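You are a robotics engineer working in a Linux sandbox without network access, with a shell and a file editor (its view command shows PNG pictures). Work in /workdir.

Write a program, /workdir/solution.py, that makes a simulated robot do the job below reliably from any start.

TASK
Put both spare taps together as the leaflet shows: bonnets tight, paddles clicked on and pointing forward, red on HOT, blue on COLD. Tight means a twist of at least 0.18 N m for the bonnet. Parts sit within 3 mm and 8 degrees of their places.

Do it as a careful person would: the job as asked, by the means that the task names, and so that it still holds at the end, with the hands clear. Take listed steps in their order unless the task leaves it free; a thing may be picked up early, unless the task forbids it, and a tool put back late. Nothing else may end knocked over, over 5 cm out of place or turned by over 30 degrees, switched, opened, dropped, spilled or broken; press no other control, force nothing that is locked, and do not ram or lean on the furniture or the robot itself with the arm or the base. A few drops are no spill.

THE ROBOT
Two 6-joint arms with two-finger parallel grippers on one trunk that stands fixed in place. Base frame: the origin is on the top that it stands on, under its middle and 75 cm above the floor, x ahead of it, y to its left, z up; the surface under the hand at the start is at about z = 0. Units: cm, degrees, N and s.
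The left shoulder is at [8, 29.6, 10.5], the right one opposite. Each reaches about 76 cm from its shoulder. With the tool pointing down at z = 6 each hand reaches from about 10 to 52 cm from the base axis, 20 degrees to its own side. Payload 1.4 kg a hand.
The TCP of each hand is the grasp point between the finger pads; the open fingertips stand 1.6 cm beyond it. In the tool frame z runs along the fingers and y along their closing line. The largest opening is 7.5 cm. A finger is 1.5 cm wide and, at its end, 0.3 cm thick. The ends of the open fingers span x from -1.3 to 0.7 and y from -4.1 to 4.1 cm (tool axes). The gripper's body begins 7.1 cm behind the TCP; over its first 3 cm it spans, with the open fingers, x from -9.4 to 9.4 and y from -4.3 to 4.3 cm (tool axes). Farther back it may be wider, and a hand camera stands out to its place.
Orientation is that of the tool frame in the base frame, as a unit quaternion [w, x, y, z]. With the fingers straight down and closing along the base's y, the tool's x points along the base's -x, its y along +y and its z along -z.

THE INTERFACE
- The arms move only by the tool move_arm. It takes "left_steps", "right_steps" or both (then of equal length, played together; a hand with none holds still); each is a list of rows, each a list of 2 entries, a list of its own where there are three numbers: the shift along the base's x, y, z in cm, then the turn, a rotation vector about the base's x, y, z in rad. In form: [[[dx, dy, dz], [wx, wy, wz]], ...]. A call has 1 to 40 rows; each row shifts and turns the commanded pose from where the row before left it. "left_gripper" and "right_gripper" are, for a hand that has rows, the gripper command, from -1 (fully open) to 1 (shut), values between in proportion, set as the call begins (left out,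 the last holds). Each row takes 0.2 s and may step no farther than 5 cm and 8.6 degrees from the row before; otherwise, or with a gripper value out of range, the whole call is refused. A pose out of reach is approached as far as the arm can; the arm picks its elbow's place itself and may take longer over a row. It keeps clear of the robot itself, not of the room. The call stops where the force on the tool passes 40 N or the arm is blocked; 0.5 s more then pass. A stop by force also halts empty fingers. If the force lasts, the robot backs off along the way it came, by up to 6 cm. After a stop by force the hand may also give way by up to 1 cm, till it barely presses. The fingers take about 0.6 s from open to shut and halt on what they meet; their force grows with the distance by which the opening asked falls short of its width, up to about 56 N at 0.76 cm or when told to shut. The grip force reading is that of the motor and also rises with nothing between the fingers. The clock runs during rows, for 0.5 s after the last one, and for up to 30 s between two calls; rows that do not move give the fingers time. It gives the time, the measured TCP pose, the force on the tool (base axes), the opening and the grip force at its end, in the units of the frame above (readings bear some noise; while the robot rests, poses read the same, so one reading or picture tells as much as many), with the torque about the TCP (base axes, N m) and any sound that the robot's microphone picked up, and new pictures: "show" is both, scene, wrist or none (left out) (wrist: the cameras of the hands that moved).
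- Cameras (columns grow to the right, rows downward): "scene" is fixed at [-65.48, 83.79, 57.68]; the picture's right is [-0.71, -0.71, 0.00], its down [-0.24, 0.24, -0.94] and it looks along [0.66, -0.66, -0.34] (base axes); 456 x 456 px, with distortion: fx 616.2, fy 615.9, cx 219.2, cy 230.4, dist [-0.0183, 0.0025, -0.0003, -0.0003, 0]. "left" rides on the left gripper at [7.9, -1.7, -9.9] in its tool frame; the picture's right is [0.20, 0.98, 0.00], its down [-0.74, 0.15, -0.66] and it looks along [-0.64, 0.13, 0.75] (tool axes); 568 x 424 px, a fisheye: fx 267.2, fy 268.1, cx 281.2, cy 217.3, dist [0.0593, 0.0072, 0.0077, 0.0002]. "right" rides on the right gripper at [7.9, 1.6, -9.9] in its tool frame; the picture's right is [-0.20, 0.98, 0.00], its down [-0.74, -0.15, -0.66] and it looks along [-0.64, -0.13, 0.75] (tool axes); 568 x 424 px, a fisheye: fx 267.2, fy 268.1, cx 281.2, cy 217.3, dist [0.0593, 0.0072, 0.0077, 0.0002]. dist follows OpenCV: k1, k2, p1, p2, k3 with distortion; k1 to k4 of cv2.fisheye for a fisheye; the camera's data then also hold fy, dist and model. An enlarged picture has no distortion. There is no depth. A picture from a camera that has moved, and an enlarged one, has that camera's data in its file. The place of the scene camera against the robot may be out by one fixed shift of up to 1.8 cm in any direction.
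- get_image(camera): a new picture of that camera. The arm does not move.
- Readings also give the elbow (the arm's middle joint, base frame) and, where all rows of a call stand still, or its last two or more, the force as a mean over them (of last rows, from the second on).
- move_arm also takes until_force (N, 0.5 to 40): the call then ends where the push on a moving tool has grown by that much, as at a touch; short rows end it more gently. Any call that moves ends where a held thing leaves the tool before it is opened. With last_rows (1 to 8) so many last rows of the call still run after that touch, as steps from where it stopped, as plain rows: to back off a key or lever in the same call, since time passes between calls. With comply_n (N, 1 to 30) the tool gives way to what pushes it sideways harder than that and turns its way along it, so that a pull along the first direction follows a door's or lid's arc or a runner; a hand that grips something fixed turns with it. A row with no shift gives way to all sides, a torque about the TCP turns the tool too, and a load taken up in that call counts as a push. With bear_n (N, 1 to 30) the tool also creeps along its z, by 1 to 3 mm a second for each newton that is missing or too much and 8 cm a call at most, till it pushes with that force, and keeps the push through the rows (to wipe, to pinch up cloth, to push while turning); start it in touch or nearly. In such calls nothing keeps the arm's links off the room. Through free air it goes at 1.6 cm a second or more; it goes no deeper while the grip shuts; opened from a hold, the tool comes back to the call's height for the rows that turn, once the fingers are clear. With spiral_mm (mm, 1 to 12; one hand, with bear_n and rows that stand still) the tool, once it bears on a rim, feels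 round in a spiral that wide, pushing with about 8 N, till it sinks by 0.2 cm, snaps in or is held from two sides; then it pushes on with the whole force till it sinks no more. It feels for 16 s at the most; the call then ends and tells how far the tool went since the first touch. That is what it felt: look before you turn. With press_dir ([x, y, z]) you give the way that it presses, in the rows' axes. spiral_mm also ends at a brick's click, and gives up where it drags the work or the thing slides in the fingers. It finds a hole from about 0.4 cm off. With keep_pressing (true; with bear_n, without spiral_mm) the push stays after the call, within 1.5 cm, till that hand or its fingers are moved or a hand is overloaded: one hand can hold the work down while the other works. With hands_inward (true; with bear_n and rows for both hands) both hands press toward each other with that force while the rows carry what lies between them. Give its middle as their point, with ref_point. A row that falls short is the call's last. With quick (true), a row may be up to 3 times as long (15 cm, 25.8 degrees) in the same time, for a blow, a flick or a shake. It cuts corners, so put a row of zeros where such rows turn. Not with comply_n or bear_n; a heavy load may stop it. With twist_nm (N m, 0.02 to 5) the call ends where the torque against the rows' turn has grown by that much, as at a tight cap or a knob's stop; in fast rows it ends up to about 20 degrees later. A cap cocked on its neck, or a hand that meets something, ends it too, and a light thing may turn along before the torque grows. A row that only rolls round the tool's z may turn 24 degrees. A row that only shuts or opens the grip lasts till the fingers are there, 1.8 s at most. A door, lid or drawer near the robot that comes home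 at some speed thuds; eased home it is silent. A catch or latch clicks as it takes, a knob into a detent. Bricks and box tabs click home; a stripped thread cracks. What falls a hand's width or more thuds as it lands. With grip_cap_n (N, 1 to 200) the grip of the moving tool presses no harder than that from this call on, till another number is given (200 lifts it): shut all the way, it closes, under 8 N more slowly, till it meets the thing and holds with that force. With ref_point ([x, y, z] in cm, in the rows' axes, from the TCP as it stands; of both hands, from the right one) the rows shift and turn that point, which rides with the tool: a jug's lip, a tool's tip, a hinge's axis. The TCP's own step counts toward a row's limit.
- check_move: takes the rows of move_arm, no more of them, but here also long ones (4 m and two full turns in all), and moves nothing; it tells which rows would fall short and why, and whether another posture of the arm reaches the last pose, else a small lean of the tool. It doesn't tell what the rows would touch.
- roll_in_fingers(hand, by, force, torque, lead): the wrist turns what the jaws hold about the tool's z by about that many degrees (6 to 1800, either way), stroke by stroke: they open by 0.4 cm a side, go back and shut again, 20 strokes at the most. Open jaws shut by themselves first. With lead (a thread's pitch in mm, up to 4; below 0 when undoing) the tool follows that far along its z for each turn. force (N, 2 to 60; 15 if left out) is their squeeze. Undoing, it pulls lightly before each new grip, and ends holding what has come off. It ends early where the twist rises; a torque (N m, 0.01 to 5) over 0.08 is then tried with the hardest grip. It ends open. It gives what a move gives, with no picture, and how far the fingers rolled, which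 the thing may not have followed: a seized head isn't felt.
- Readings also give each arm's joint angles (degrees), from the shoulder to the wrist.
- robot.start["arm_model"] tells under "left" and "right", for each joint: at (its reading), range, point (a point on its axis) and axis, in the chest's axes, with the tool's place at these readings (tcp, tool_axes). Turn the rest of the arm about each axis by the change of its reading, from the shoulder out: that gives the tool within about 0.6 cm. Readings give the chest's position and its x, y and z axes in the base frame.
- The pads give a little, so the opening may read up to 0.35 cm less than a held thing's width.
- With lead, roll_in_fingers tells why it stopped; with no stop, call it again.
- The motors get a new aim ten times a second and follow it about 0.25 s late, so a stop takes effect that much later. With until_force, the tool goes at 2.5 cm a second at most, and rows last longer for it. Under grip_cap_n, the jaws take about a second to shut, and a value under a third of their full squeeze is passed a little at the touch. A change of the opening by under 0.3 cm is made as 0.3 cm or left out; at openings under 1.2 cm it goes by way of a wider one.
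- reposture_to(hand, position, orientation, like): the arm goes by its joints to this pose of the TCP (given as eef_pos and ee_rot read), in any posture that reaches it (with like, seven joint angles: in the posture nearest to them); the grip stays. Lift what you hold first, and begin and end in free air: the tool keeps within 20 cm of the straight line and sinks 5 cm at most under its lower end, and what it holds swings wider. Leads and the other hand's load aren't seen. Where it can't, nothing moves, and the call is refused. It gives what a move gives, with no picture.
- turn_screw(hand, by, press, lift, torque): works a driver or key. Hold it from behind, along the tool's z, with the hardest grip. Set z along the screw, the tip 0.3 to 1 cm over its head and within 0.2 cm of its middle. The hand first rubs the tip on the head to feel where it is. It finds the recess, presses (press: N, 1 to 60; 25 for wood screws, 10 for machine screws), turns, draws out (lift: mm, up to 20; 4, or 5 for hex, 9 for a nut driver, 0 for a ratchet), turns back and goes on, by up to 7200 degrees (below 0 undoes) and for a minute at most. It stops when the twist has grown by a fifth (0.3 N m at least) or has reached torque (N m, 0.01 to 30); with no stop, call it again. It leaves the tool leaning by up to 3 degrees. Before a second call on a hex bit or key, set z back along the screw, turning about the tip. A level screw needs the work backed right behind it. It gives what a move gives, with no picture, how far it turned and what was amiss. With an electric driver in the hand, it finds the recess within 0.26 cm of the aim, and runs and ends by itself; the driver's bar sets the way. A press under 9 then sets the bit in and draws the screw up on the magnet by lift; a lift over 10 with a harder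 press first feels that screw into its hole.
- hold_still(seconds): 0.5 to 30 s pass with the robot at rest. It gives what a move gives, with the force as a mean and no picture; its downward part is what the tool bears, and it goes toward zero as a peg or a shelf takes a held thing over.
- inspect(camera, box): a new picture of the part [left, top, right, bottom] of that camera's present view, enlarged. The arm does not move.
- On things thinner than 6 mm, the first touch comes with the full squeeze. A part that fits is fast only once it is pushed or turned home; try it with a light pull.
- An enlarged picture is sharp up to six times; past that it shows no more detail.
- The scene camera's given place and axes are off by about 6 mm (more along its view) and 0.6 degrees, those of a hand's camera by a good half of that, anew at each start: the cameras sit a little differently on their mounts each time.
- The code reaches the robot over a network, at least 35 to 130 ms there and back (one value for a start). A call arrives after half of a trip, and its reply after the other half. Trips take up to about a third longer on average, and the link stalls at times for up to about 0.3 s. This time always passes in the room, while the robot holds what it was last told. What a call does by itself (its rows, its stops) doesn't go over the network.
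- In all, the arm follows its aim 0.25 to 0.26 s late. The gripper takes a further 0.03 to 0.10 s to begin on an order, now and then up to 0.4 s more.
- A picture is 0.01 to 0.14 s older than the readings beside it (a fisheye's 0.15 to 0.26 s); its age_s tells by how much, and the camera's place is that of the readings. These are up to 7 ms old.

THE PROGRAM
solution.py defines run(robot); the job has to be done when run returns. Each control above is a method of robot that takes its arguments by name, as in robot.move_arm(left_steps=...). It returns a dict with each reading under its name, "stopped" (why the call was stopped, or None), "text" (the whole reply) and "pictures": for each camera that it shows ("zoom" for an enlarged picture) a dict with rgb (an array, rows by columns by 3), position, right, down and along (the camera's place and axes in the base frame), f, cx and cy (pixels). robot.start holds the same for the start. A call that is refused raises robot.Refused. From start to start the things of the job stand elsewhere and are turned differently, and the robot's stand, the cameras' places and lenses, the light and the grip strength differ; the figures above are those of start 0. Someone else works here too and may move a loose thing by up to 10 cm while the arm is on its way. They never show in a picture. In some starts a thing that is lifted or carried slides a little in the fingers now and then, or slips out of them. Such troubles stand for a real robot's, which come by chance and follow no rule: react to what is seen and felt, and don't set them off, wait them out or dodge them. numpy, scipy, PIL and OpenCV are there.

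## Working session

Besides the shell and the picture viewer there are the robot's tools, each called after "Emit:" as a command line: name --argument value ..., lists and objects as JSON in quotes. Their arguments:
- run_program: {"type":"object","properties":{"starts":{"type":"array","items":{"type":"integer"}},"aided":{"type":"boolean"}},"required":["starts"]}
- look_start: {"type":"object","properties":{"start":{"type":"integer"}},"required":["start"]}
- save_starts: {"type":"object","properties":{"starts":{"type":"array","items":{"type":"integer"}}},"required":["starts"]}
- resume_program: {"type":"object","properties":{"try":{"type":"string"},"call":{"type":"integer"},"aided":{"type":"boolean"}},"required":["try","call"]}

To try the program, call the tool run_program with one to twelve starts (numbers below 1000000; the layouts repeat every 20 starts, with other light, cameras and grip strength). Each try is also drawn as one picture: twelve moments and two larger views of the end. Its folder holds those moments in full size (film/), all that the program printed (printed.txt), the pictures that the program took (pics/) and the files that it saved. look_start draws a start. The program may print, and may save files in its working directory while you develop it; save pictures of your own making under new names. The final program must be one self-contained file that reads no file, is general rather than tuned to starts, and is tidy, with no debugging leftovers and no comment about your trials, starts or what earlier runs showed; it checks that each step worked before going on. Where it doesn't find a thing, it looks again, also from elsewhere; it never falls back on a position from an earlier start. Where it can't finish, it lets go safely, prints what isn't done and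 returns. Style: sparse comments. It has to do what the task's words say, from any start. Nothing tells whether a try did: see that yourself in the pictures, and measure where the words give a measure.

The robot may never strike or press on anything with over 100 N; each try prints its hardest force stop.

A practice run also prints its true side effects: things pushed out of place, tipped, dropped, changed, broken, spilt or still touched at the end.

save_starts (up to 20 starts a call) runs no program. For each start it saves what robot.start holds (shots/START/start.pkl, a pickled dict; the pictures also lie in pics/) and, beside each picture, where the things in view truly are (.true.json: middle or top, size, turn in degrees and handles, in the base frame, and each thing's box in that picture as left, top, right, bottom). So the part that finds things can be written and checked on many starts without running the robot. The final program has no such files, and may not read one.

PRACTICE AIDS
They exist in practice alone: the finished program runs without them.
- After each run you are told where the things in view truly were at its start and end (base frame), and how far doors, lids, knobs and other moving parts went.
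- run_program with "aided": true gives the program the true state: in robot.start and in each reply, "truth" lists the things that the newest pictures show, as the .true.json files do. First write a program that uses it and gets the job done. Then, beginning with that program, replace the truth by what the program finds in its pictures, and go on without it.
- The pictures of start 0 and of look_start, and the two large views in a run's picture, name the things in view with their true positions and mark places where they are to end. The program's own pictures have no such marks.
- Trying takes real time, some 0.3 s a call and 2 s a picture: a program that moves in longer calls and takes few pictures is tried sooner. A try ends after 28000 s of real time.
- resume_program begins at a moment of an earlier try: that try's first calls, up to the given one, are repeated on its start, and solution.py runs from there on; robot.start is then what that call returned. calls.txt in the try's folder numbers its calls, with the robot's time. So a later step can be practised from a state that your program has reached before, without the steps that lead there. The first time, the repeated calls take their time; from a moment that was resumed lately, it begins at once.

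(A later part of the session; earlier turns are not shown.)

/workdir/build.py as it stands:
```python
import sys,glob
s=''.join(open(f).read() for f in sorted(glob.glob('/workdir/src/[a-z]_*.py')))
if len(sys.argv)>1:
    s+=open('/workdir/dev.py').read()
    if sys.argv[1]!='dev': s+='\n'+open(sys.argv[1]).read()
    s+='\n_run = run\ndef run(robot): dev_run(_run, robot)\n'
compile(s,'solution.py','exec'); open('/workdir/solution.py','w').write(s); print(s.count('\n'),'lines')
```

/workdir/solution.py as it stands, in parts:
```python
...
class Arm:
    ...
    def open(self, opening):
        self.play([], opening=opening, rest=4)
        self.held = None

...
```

```bash
cd /workdir && python3 build.py && diff old/solution_041.py solution.py; grep -c "DEV\|pickle\|open(\"" solution.py; ls runs | tail -3
```

```text
2151 lines
950a951,954
>     def propped(self, lean):
>         """Whether it takes something to lean on for it to rest so."""
>         return np.abs(self.leans - lean).min() > 12 * DEG
> 
1209c1213,1214
<     found = []
---
>     found, propped = [], kind.propped(lean)
>     tilt = 0.2 if propped else 0.002 if kind.round else 0.05
1213c1218
<             lift = scene.floor(apply(T, kind.grips[1] * UP)) - point[2]
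---
>             lift = (BOARD_TOP if propped else scene.floor(apply(T, kind.grips[1] * UP))) - point[2]
1216c1221
<             T = refine(view, kind, T, (0.5, 0.12, 0.15, 0.002 if kind.round else 0.05), blocks, (12, 9, 6, 4, 3)[2 * kind.round:])
---
>             T = refine(view, kind, T, (0.5, 0.12, 0.15, tilt), blocks, (12, 9, 6, 4, 3)[2 * kind.round:])
1236c1241
<     """All the parts that an enlarged view shows. A wanted kind is looked for on the holder's plate as well."""
---
>     """All the parts that an enlarged view shows. A wanted kind is also looked for on the plate and propped against it."""
1246c1251,1252
<         if wanted and scene.floor(view.on_plane(pixel, PLATE_TOP), 0.5) == PLATE_TOP:
---
>         spot = view.on_plane(pixel, PLATE_TOP)
>         if wanted and scene.floor(spot, 0.5) == PLATE_TOP:
1253a1260,1264
>         if wanted in kinds and wanted.shape in (CUP, BONNET) and scene.floor(spot, 4) > scene.floor(spot, -1.5):
>             leaning = [match(view, scene, wanted, pixel, lean * DEG, hiding) for lean in (35, 55, 125, 145)]
>             leaning = strongest(t for t in leaning if t and t.score > wanted.least + 0.1)
>             if leaning and (best is None or leaning.score > best.score + 0.07):
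>                 best = leaning
1267c1278,1279
<     T = refine(view, kind, T, (0.5, 0.05 if kind.shape.wiry else 0.2, 0.15, 0.002 if kind.round else 0.06), blocks)
---
>     level = kind.round and not kind.propped(angle(T[:3, 2], UP))
>     T = refine(view, kind, T, (0.5, 0.05 if kind.shape.wiry else 0.2, 0.15, 0.002 if level else 0.06), blocks)
1426c1438
<     standing = np.sin(lean) < 0.5
---
>     standing = np.sin(lean) < 0.5 and not (kind.round and kind.propped(lean))
1820c1832,1836
<         self.travel(arm, self.scene.above(arm, G), kind.gape)
---
>         try:
>             self.travel(arm, self.scene.above(arm, G), kind.gape)
>         except Trouble:
>             thing.misses += 1
>             raise
0
041_start455
043_start455
044_start455
```

```bash
cd /workdir && mkdir -p old/src_045 && cp src/*.py old/src_045/ && cp solution.py old/solution_045.py && ls runs | grep -cE "start(45[6-9]|46[0-3])$"
```

```text
0
```

Emit:
run_program --starts '[456,457,458,459,460,461,462,463]'

```text
start 456: the program ran to its end; ended at 781 s after 424 calls; force stops 0; side effects: none; picture: runs/045_start456/film.png
truly, at the start (base frame, cm): seal cup middle [16.8, 2.3, 1.5], turned 32.0 degrees; valve stem middle [26.8, 28.2, 2.7], turned 63.0 degrees; spring middle [34.5, 29.1, 1.2], turned -84.0 degrees; seal cup middle [18.6, -6.6, 1.5], turned -126.0 degrees; valve stem middle [18.8, -23.2, 2.7], turned -164.0 degrees; spring middle [17.5, -14.7, 1.2], turned -128.0 degrees; bonnet middle [28.5, 15.6, 1.8], turned 41.0 degrees; red paddle middle [27.1, -19.3, 1.3], turned -17.0 degrees; bonnet middle [31.4, -12.3, 1.8], turned -57.0 degrees; blue paddle middle [20.6, 33.4, 1.1], turned -154.0 degrees; leaflet middle [57.4, -21.4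, 13.3], turned -82.0 degrees; blue cold water paddle middle [45.0, 34.8, 20.0], turned to -0.0 degrees (shut 0.0, open 20.0); tap holder middle [28.5, 2.0, 3.8], turned -90.0 degrees; tap kit board middle [28.5, 2.0, 0.7], turned -90.0 degrees; drip tray grille middle [48.2, 40.2, 2.8], turned -92.0 degrees; red hot water paddle middle [45.4, 45.1, 20.0], turned to -0.0 degrees (shut 0.0, open 20.0)
truly, at the end (base frame, cm): valve stem middle [28.3, -3.0, 7.7], turned -130.0 degrees; bonnet middle [28.3, 7.0, 7.3], turned -81.0 degrees; red paddle middle [26.3, 7.0, 9.5], turned -90.0 degrees; bonnet middle [28.3, -3.0, 7.3], turned -61.0 degrees; blue paddle middle [26.2, -3.0, 9.5], turned -90.0 degrees; blue cold water paddle middle [45.0, 34.8, 20.0], turned to -0.0 degrees (shut 0.0, open 20.0); red hot water paddle middle [45.4, 45.1, 20.0], turned to -0.0 degrees (shut 0.0, open 20.0); dispenser plug middle [37.0, -62.5, 18.0], turned 180.0 degrees; drip tray grille middle [48.2, 40.2, 2.8], turned -92.0 degrees; drip tray middle [48.2, 40.2, 1.9], turned -92.0 degrees; leaflet middle [57.4, -21.4, 13.3], turned -82.0 degrees; water dispenser middle [59.0, 39.7, 19.3], turned -92.0 degrees; tap holder middle [28.5, 2.0, 3.8], turned -90.0 degrees; tap kit board middle [28.5, 2.0, 0.7], turned -90.0 degrees; grey and yellow cloth middle [57.3, 12.3, 1.1], its own corners [[49.1, 19.0, 0.3], [44.2, 19.5, 0.3], [55.0, 22.8, 0.3], [48.2, 15.5, 0.8]], 32% lying open
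truly, parts that move: blue cold water paddle turns from 0 (shut) to 20 (open) degrees: -0 at the start, -0 to -0 on the way, -0 at the end; red hot water paddle turns from 0 (shut) to 20 (open) degrees: -0 at the start, -0 to -0 on the way, -0 at the end
the right arm cannot reach [28.3 -3.2 12.3]; trying again
the left arm finds no clear way; trying again
both taps are put together

start 457: the program ran to its end; ended at 974 s after 536 calls; force stops 0; side effects: none; picture: runs/045_start457/film.png
truly, at the start (base frame, cm): seal cup middle [21.0, -0.8, 1.5], turned 170.0 degrees; valve stem middle [17.7, 21.5, 2.2], turned -122.0 degrees; spring middle [32.3, 17.8, 1.2], turned -116.0 degrees; seal cup middle [16.7, 3.5, 1.5], turned -22.0 degrees; valve stem middle [21.0, -17.5, 2.7], turned -18.0 degrees; spring middle [23.5, -22.3, 1.2], turned 83.0 degrees; bonnet middle [30.0, 7.0, 1.8], turned -90.0 degrees; red paddle middle [26.8, -31.0, 1.3], turned -58.0 degrees; bonnet middle [30.1, -21.9, 1.8], turned -111.0 degrees; blue paddle middle [25.5, 18.6, 1.3], turned 12.0 degrees; red hot water paddle middle [45.4, 35.1, 20.0], turned to -0.0 degrees (shut 0.0, open 20.0); leaflet middle [56.0, -40.0, 13.3], turned -92.0 degrees; blue cold water paddle middle [45.0, 24.8, 20.0], turned to -0.0 degrees (shut 0.0, open 20.0); drip tray grille middle [48.2, 30.2, 2.8], turned -92.0 degrees; drip tray middle [48.2, 30.2, 1.9], turned -92.0 degrees; tap holder middle [28.5, -8.0, 3.8], turned -90.0 degrees
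truly, at the end (base frame, cm): valve stem middle [28.3, -13.0, 7.7], turned -29.0 degrees; bonnet middle [28.2, -3.0, 7.3], turned -135.0 degrees; red paddle middle [26.2, -3.0, 9.5], turned -90.0 degrees; bonnet middle [28.2, -13.0, 7.3], turned -173.0 degrees; blue paddle middle [26.2, -13.0, 9.5], turned -90.0 degrees; red hot water paddle middle [45.4, 35.1, 20.0], turned to -0.0 degrees (shut 0.0, open 20.0); blue cold water paddle middle [45.0, 24.8, 20.0], turned to -0.0 degrees (shut 0.0, open 20.0); drip tray grille middle [48.2, 30.2, 2.8], turned -92.0 degrees; drip tray middle [48.2, 30.2, 1.9], turned -92.0 degrees; leaflet middle [56.0, -40.0, 13.3], turned -92.0 degrees; tap holder middle [28.4, -8.0, 3.8], turned -90.0 degrees; tap kit board middle [28.5, -8.0, 0.7], turned -90.0 degrees; dispenser plug middle [37.0, -72.5, 18.0], turned 180.0 degrees; water dispenser middle [59.0, 29.7, 19.3], turned -92.0 degrees; bottle seat middle [61.3, 29.6, 35.3], turned -92.0 degrees
truly, parts that move: red hot water paddle turns from 0 (shut) to 20 (open) degrees: -0 at the start, -0 to -0 on the way, -0 at the end; blue cold water paddle turns from 0 (shut) to 20 (open) degrees: -0 at the start, -0 to -0 on the way, -0 at the end
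stopped in row 8 (left hand): the held thing left the tool; trying again
the spring is not where it was; trying again
something is in the way of the fingers at the blue paddle; trying again
both taps are put together

start 458: the program ran to its end; ended at 1577 s after 1014 calls; force stops 0; side effects: none; picture: runs/045_start458/film.png
truly, at the start (base frame, cm): seal cup middle [17.0, 21.7, 1.5], turned -35.0 degrees; valve stem middle [25.1, 32.6, 2.7], turned -149.0 degrees; seal cup middle [20.1, 18.0, 1.5], turned -170.0 degrees; valve stem middle [20.5, -11.8, 2.7], turned -10.0 degrees; bonnet middle [28.8, 26.0, 1.8], turned -73.0 degrees; red paddle middle [31.5, -11.5, 1.3], turned -90.0 degrees; bonnet middle [29.1, -5.5, 1.8], turned 18.0 degrees; blue paddle middle [32.6, 42.5, 1.1], turned 159.0 degrees; tap holder middle [28.5, 12.0, 3.8], turned -90.0 degrees; tap kit board middle [28.5, 12.0, 0.7], turned -90.0 degrees; grey and yellow cloth middle [57.3, 22.3, 1.1], its own corners [[49.1, 29.0, 0.3], [44.2, 29.5, 0.3], [55.0, 32.8, 0.3], [48.2, 25.5, 0.8]], 32% lying open; dispenser plug middle [37.0, -52.5, 18.0], turned 180.0 degrees; blue cold water paddle middle [45.0, 44.8, 20.0], turned to -0.0 degrees (shut 0.0, open 20.0); leaflet middle [60.6, -7.9, 13.3], turned -89.0 degrees; drip tray grille middle [48.2, 50.2, 2.8], turned -92.0 degrees; drip tray middle [48.2, 50.2, 1.9], turned -92.0 degrees
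truly, at the end (base frame, cm): seal cup middle [28.3, 7.0, 5.7], turned -1.0 degrees; valve stem middle [28.2, 17.0, 7.7], turned 173.0 degrees; spring middle [28.3, 16.9, 9.1], turned -142.0 degrees; seal cup middle [28.2, 17.0, 5.7], turned 145.0 degrees; valve stem middle [28.3, 7.0, 7.7], turned -47.0 degrees; spring middle [28.1, 16.9, 7.7], turned -67.0 degrees; bonnet middle [28.8, 26.0, 1.8], turned -73.0 degrees; red paddle middle [31.4, -11.5, 1.3], turned -90.0 degrees; bonnet middle [29.1, -5.5, 1.8], turned 18.0 degrees; blue paddle middle [32.6, 42.5, 1.1], turned 159.0 degrees; dispenser plug middle [37.0, -52.5, 18.0], turned 180.0 degrees; blue cold water paddle middle [45.0, 44.8, 20.0], turned to -0.0 degrees (shut 0.0, open 20.0); red hot water paddle middle [45.4, 55.1, 20.0], turned to -0.0 degrees (shut 0.0, open 20.0); drip tray grille middle [48.2, 50.2, 2.8], turned -92.0 degrees; drip tray middle [48.2, 50.2, 1.9], turned -92.0 degrees; tap holder middle [28.5, 12.0, 3.8], turned -90.0 degrees
truly, parts that move: blue cold water paddle turns from 0 (shut) to 20 (open) degrees: -0 at the start, -0 to -0 on the way, -0 at the end; red hot water paddle turns from 0 (shut) to 20 (open) degrees: -0 at the start, -0 to -0 on the way, -0 at the end
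the spring is not on the HOT tap; trying again
the spring is not where it was; trying again
the spring is not where it was; trying again
no spring is to be had; trying again
no spring is to be had; trying again
no spring is to be had; trying again
the spring is not where it was; trying again
no spring is to be had; trying again
no spring is to be had; trying again
no spring is to be had; trying again
no spring is to be had; trying again
no spring is to be had; trying again
no spring is to be had; trying again
no spring is to be had; trying again
no spring is to be had; trying again
the spring is not where it was; trying again
no spring is to be had; trying again
giving up: too many setbacks
not done: spring on COLD, bonnet on HOT, bonnet on COLD, red paddle on HOT, blue paddle on COLD, bonnet tight on HOT, bonnet tight on COLD

start 459: the program ran to its end; ended at 813 s after 452 calls; force stops 0; side effects: none; picture: runs/045_start459/film.png
truly, at the start (base frame, cm): seal cup middle [20.6, -6.7, 1.5], turned -96.0 degrees; valve stem middle [32.5, 14.9, 2.7], turned 77.0 degrees; spring middle [18.4, 14.9, 1.2], turned 125.0 degrees; seal cup middle [16.6, -2.3, 1.5], turned -66.0 degrees; valve stem middle [20.9, -2.8, 2.7], turned 150.0 degrees; spring middle [17.4, -33.2, 1.2], turned -7.0 degrees; bonnet middle [32.4, 10.5, 1.8], turned -90.0 degrees; red paddle middle [29.5, -32.8, 1.3], turned 168.0 degrees; bonnet middle [33.1, -21.8, 1.8], turned -134.0 degrees; blue paddle middle [15.4, 24.6, 0.8], turned 160.0 degrees; leaflet middle [55.1, -29.1, 13.3], turned -82.0 degrees; red hot water paddle middle [45.4, 35.1, 20.0], turned to -0.0 degrees (shut 0.0, open 20.0); blue cold water paddle middle [45.0, 24.8, 20.0], turned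 to -0.0 degrees (shut 0.0, open 20.0); drip tray grille middle [48.2, 30.2, 2.8], turned -92.0 degrees; drip tray middle [48.2, 30.2, 1.9], turned -92.0 degrees; tap holder middle [28.5, -8.0, 3.8], turned -90.0 degrees
truly, at the end (base frame, cm): valve stem middle [28.2, -13.0, 7.7], turned 122.0 degrees; bonnet middle [28.3, -3.0, 7.3], turned -130.0 degrees; red paddle middle [26.2, -3.0, 9.5], turned -90.0 degrees; bonnet middle [28.2, -13.0, 7.3], turned -137.0 degrees; blue paddle middle [26.2, -13.0, 9.5], turned -90.0 degrees; red hot water paddle middle [45.4, 35.1, 20.0], turned to -0.0 degrees (shut 0.0, open 20.0); blue cold water paddle middle [45.0, 24.8, 20.0], turned to -0.0 degrees (shut 0.0, open 20.0); drip tray grille middle [48.2, 30.2, 2.8], turned -92.0 degrees; drip tray middle [48.2, 30.2, 1.9], turned -92.0 degrees; leaflet middle [55.1, -29.1, 13.3], turned -82.0 degrees; tap holder middle [28.5, -8.0, 3.8], turned -90.0 degrees; tap kit board middle [28.5, -8.0, 0.7], turned -90.0 degrees; dispenser plug middle [37.0, -72.5, 18.0], turned 180.0 degrees; water dispenser middle [59.0, 29.7, 19.3], turned -92.0 degrees; bottle seat middle [61.3, 29.6, 35.3], turned -92.0 degrees
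truly, parts that move: red hot water paddle turns from 0 (shut) to 20 (open) degrees: -0 at the start, -0 to -0 on the way, -0 at the end; blue cold water paddle turns from 0 (shut) to 20 (open) degrees: -0 at the start, -0 to -0 on the way, -0 at the end
both taps are put together

start 460: the program ran to its end; ended at 910 s after 456 calls; force stops 0; side effects: none; picture: runs/045_start460/film.png
truly, at the start (base frame, cm): seal cup middle [18.1, -0.6, 1.5], turned 68.0 degrees; valve stem middle [17.2, 34.0, 2.2], turned -167.0 degrees; spring middle [26.6, 31.7, 0.6], turned -180.0 degrees; seal cup middle [24.5, -17.3, 1.5], turned 142.0 degrees; valve stem middle [16.6, -15.8, 2.7], turned -138.0 degrees; spring middle [17.8, 3.2, 1.2], turned 103.0 degrees; bonnet middle [33.1, 17.1, 1.8], turned 162.0 degrees; red paddle middle [30.0, -22.1, 1.3], turned -12.0 degrees; bonnet middle [30.0, -13.0, 1.8], turned -90.0 degrees; blue paddle middle [32.2, 28.6, 1.3], turned 77.0 degrees; leaflet middle [53.0, -31.2, 13.3], turned -90.0 degrees; blue cold water paddle middle [45.0, 34.8, 20.0], turned to -0.0 degrees (shut 0.0, open 20.0); tap holder middle [28.5, 2.0, 3.8], turned -90.0 degrees; tap kit board middle [28.5, 2.0, 0.7], turned -90.0 degrees; drip tray grille middle [48.2, 40.2, 2.8], turned -92.0 degrees; red hot water paddle middle [45.4, 45.1, 20.0], turned to -0.0 degrees (shut 0.0, open 20.0)
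truly, at the end (base frame, cm): valve stem middle [28.2, -3.0, 7.7], turned -145.0 degrees; bonnet middle [28.3, 7.0, 7.3], turned 40.0 degrees; red paddle middle [26.3, 7.0, 9.5], turned -90.0 degrees; bonnet middle [28.3, -3.0, 7.3], turned -102.0 degrees; blue paddle middle [26.2, -3.0, 9.5], turned -90.0 degrees; drip tray grille middle [48.2, 40.2, 2.8], turned -92.0 degrees; drip tray middle [48.2, 40.2, 1.9], turned -92.0 degrees; dispenser plug middle [37.0, -62.5, 18.0], turned 180.0 degrees; leaflet middle [53.0, -31.2, 13.3], turned -90.0 degrees; water dispenser middle [59.0, 39.7, 19.3], turned -92.0 degrees; tap holder middle [28.5, 2.0, 3.8], turned -90.0 degrees; tap kit board middle [28.5, 2.0, 0.7], turned -90.0 degrees; grey and yellow cloth middle [57.3, 12.3, 1.1], its own corners [[49.1, 19.0, 0.3], [44.2, 19.5, 0.3], [55.0, 22.8, 0.3], [48.2, 15.5, 0.8]], 32% lying open
truly, parts that move: blue cold water paddle turns from 0 (shut) to 20 (open) degrees: -0 at the start, -0 to -0 on the way, -0 at the end; red hot water paddle turns from 0 (shut) to 20 (open) degrees: -0 at the start, -0 to -0 on the way, -0 at the end
both taps are put together

start 461: the program ran to its end; ended at 788 s after 461 calls; force stops 0; side effects: none; picture: runs/045_start461/film.png
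truly, at the start (base frame, cm): seal cup middle [17.9, 10.1, 1.5], turned 33.0 degrees; valve stem middle [15.5, 22.0, 2.2], turned -56.0 degrees; spring middle [25.2, 22.7, 1.2], turned -24.0 degrees; seal cup middle [17.1, -15.4, 1.5], turned 72.0 degrees; valve stem middle [20.3, -9.2, 2.7], turned 86.0 degrees; spring middle [18.7, 5.1, 1.2], turned 0.0 degrees; bonnet middle [30.0, 17.0, 1.8], turned -90.0 degrees; red paddle middle [26.2, -24.1, 1.3], turned 62.0 degrees; bonnet middle [32.9, -14.3, 1.8], turned 103.0 degrees; blue paddle middle [29.6, 31.8, 1.1], turned -109.0 degrees; blue cold water paddle middle [45.0, 34.8, 20.0], turned to -0.0 degrees (shut 0.0, open 20.0); leaflet middle [59.9, -22.1, 13.3], turned -95.0 degrees; tap holder middle [28.5, 2.0, 3.8], turned -90.0 degrees; tap kit board middle [28.5, 2.0, 0.7], turned -90.0 degrees; drip tray grille middle [48.2, 40.2, 2.8], turned -92.0 degrees; red hot water paddle middle [45.4, 45.1, 20.0], turned to -0.0 degrees (shut 0.0, open 20.0)
truly, at the end (base frame, cm): valve stem middle [28.2, -3.0, 7.7], turned 77.0 degrees; bonnet middle [28.3, 7.0, 7.3], turned -137.0 degrees; red paddle middle [26.2, 7.0, 9.5], turned -90.0 degrees; bonnet middle [28.3, -3.0, 7.3], turned 60.0 degrees; blue paddle middle [26.2, -3.0, 9.5], turned -90.0 degrees; blue cold water paddle middle [45.0, 34.8, 20.0], turned to -0.0 degrees (shut 0.0, open 20.0); red hot water paddle middle [45.4, 45.1, 20.0], turned to -0.0 degrees (shut 0.0, open 20.0); drip tray grille middle [48.2, 40.2, 2.8], turned -92.0 degrees; dispenser plug middle [37.0, -62.5, 18.0], turned 180.0 degrees; drip tray middle [48.2, 40.2, 1.9], turned -92.0 degrees; water dispenser middle [59.0, 39.7, 19.3], turned -92.0 degrees;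 leaflet middle [59.9, -22.1, 13.3], turned -95.0 degrees; tap holder middle [28.5, 2.0, 3.8], turned -90.0 degrees; tap kit board middle [28.5, 2.0, 0.7], turned -90.0 degrees; bottle seat middle [61.3, 39.6, 35.3], turned -92.0 degrees; grey and yellow cloth middle [57.3, 12.3, 1.1], its own corners [[49.1, 19.0, 0.3], [44.2, 19.5, 0.3], [55.0, 22.8, 0.3], [48.2, 15.5, 0.8]], 32% lying open
truly, parts that move: blue cold water paddle turns from 0 (shut) to 20 (open) degrees: -0 at the start, -0 to -0 on the way, -0 at the end; red hot water paddle turns from 0 (shut) to 20 (open) degrees: -0 at the start, -0 to -0 on the way, -0 at the end
the red paddle is not where it was; trying again
both taps are put together

start 462: the program ran to its end; ended at 807 s after 500 calls; force stops 0; side effects: none; picture: runs/045_start462/film.png
truly, at the start (base frame, cm): seal cup middle [19.8, 2.9, 1.5], turned -84.0 degrees; valve stem middle [16.9, 24.3, 2.2], turned 155.0 degrees; spring middle [19.1, 18.8, 1.2], turned -95.0 degrees; seal cup middle [33.1, -33.8, 1.5], turned 33.0 degrees; valve stem middle [26.6, -33.7, 2.7], turned 8.0 degrees; spring middle [21.3, -16.6, 1.2], turned -46.0 degrees; bonnet middle [29.4, 9.5, 1.8], turned -63.0 degrees; red paddle middle [19.3, -9.5, 1.3], turned -146.0 degrees; bonnet middle [30.9, -26.4, 1.8], turned 119.0 degrees; blue paddle middle [33.7, 21.0, 1.1], turned 179.0 degrees; red hot water paddle middle [45.4, 35.1, 20.0], turned to -0.0 degrees (shut 0.0, open 20.0); leaflet middle [57.7, -34.6, 13.3], turned -89.0 degrees; blue cold water paddle middle [45.0, 24.8, 20.0], turned to -0.0 degrees (shut 0.0, open 20.0); drip tray grille middle [48.2, 30.2, 2.8], turned -92.0 degrees; drip tray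 middle [48.2, 30.2, 1.9], turned -92.0 degrees; tap holder middle [28.5, -8.0, 3.8], turned -90.0 degrees
truly, at the end (base frame, cm): bonnet middle [28.3, -3.0, 7.3], turned -178.0 degrees; red paddle middle [26.2, -3.0, 9.5], turned -90.0 degrees; bonnet middle [28.3, -13.0, 7.3], turned 122.0 degrees; blue paddle middle [26.2, -13.0, 9.5], turned -90.0 degrees; red hot water paddle middle [45.4, 35.1, 20.0], turned to -0.0 degrees (shut 0.0, open 20.0); blue cold water paddle middle [45.0, 24.8, 20.0], turned to -0.0 degrees (shut 0.0, open 20.0); drip tray grille middle [48.2, 30.2, 2.8], turned -92.0 degrees; drip tray middle [48.2, 30.2, 1.9], turned -92.0 degrees; leaflet middle [57.7, -34.6, 13.3], turned -89.0 degrees; tap holder middle [28.5, -8.0, 3.8], turned -90.0 degrees; tap kit board middle [28.5, -8.0, 0.7], turned -90.0 degrees; dispenser plug middle [37.0, -72.5, 18.0], turned 180.0 degrees; water dispenser middle [59.0, 29.7, 19.3], turned -92.0 degrees; bottle seat middle [61.3, 29.6, 35.3], turned -92.0 degrees
truly, parts that move: red hot water paddle turns from 0 (shut) to 20 (open) degrees: -0 at the start, -0 to -0 on the way, -0 at the end; blue cold water paddle turns from 0 (shut) to 20 (open) degrees: -0 at the start, -0 to -0 on the way, -0 at the end
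the valve stem did not go onto the HOT tap; trying again
both taps are put together

start 463: the program ran to its end; ended at 800 s after 439 calls; force stops 0; side effects: none; picture: runs/045_start463/film.png
truly, at the start (base frame, cm): seal cup middle [17.9, -6.8, 1.5], turned 36.0 degrees; valve stem middle [39.7, 24.4, 2.2], turned -44.0 degrees; spring middle [23.8, 13.1, 1.2], turned -54.0 degrees; seal cup middle [16.6, 3.3, 1.5], turned 173.0 degrees; valve stem middle [22.1, -21.4, 2.7], turned 104.0 degrees; spring middle [31.0, -27.5, 1.2], turned -21.0 degrees; bonnet middle [31.7, 9.0, 1.8], turned -49.0 degrees; red paddle middle [28.5, -33.4, 1.3], turned 25.0 degrees; bonnet middle [32.4, -22.5, 1.8], turned 144.0 degrees; blue paddle middle [22.1, 27.0, 0.8], turned 103.0 degrees; leaflet middle [55.6, -36.2, 13.3], turned -90.0 degrees; red hot water paddle middle [45.4, 35.1, 20.0], turned to -0.0 degrees (shut 0.0, open 20.0); blue cold water paddle middle [45.0, 24.8, 20.0], turned to -0.0 degrees (shut 0.0, open 20.0); drip tray grille middle [48.2, 30.2, 2.8], turned -92.0 degrees; drip tray middle [48.2, 30.2, 1.9], turned -92.0 degrees; tap holder middle [28.5, -8.0, 3.8], turned -90.0 degrees
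truly, at the end (base frame, cm): valve stem middle [28.2, -13.0, 7.7], turned 112.0 degrees; bonnet middle [28.3, -3.0, 7.3], turned -86.0 degrees; red paddle middle [26.2, -3.0, 9.5], turned -90.0 degrees; bonnet middle [28.3, -13.0, 7.3], turned 138.0 degrees; blue paddle middle [26.2, -13.0, 9.5], turned -90.0 degrees; red hot water paddle middle [45.4, 35.1, 20.0], turned to -0.0 degrees (shut 0.0, open 20.0); blue cold water paddle middle [45.0, 24.8, 20.0], turned to -0.0 degrees (shut 0.0, open 20.0); drip tray grille middle [48.2, 30.2, 2.8], turned -92.0 degrees; drip tray middle [48.2, 30.2, 1.9], turned -92.0 degrees; leaflet middle [55.6, -36.2, 13.3], turned -90.0 degrees; tap holder middle [28.5, -8.0, 3.8], turned -90.0 degrees; tap kit board middle [28.5, -8.0, 0.7], turned -90.0 degrees; dispenser plug middle [37.0, -72.5, 18.0], turned 180.0 degrees; water dispenser middle [59.0, 29.7, 19.3], turned -92.0 degrees; bottle seat middle [61.3, 29.6, 35.3], turned -92.0 degrees
truly, parts that move: red hot water paddle turns from 0 (shut) to 20 (open) degrees: -0 at the start, -0 to -0 on the way, -0 at the end; blue cold water paddle turns from 0 (shut) to 20 (open) degrees: -0 at the start, -0 to -0 on the way, -0 at the end
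both taps are put together
```

```bash
cd /workdir && cmp solution.py old/solution_045.py && echo same-as-tested
```

```text
same-as-tested
```

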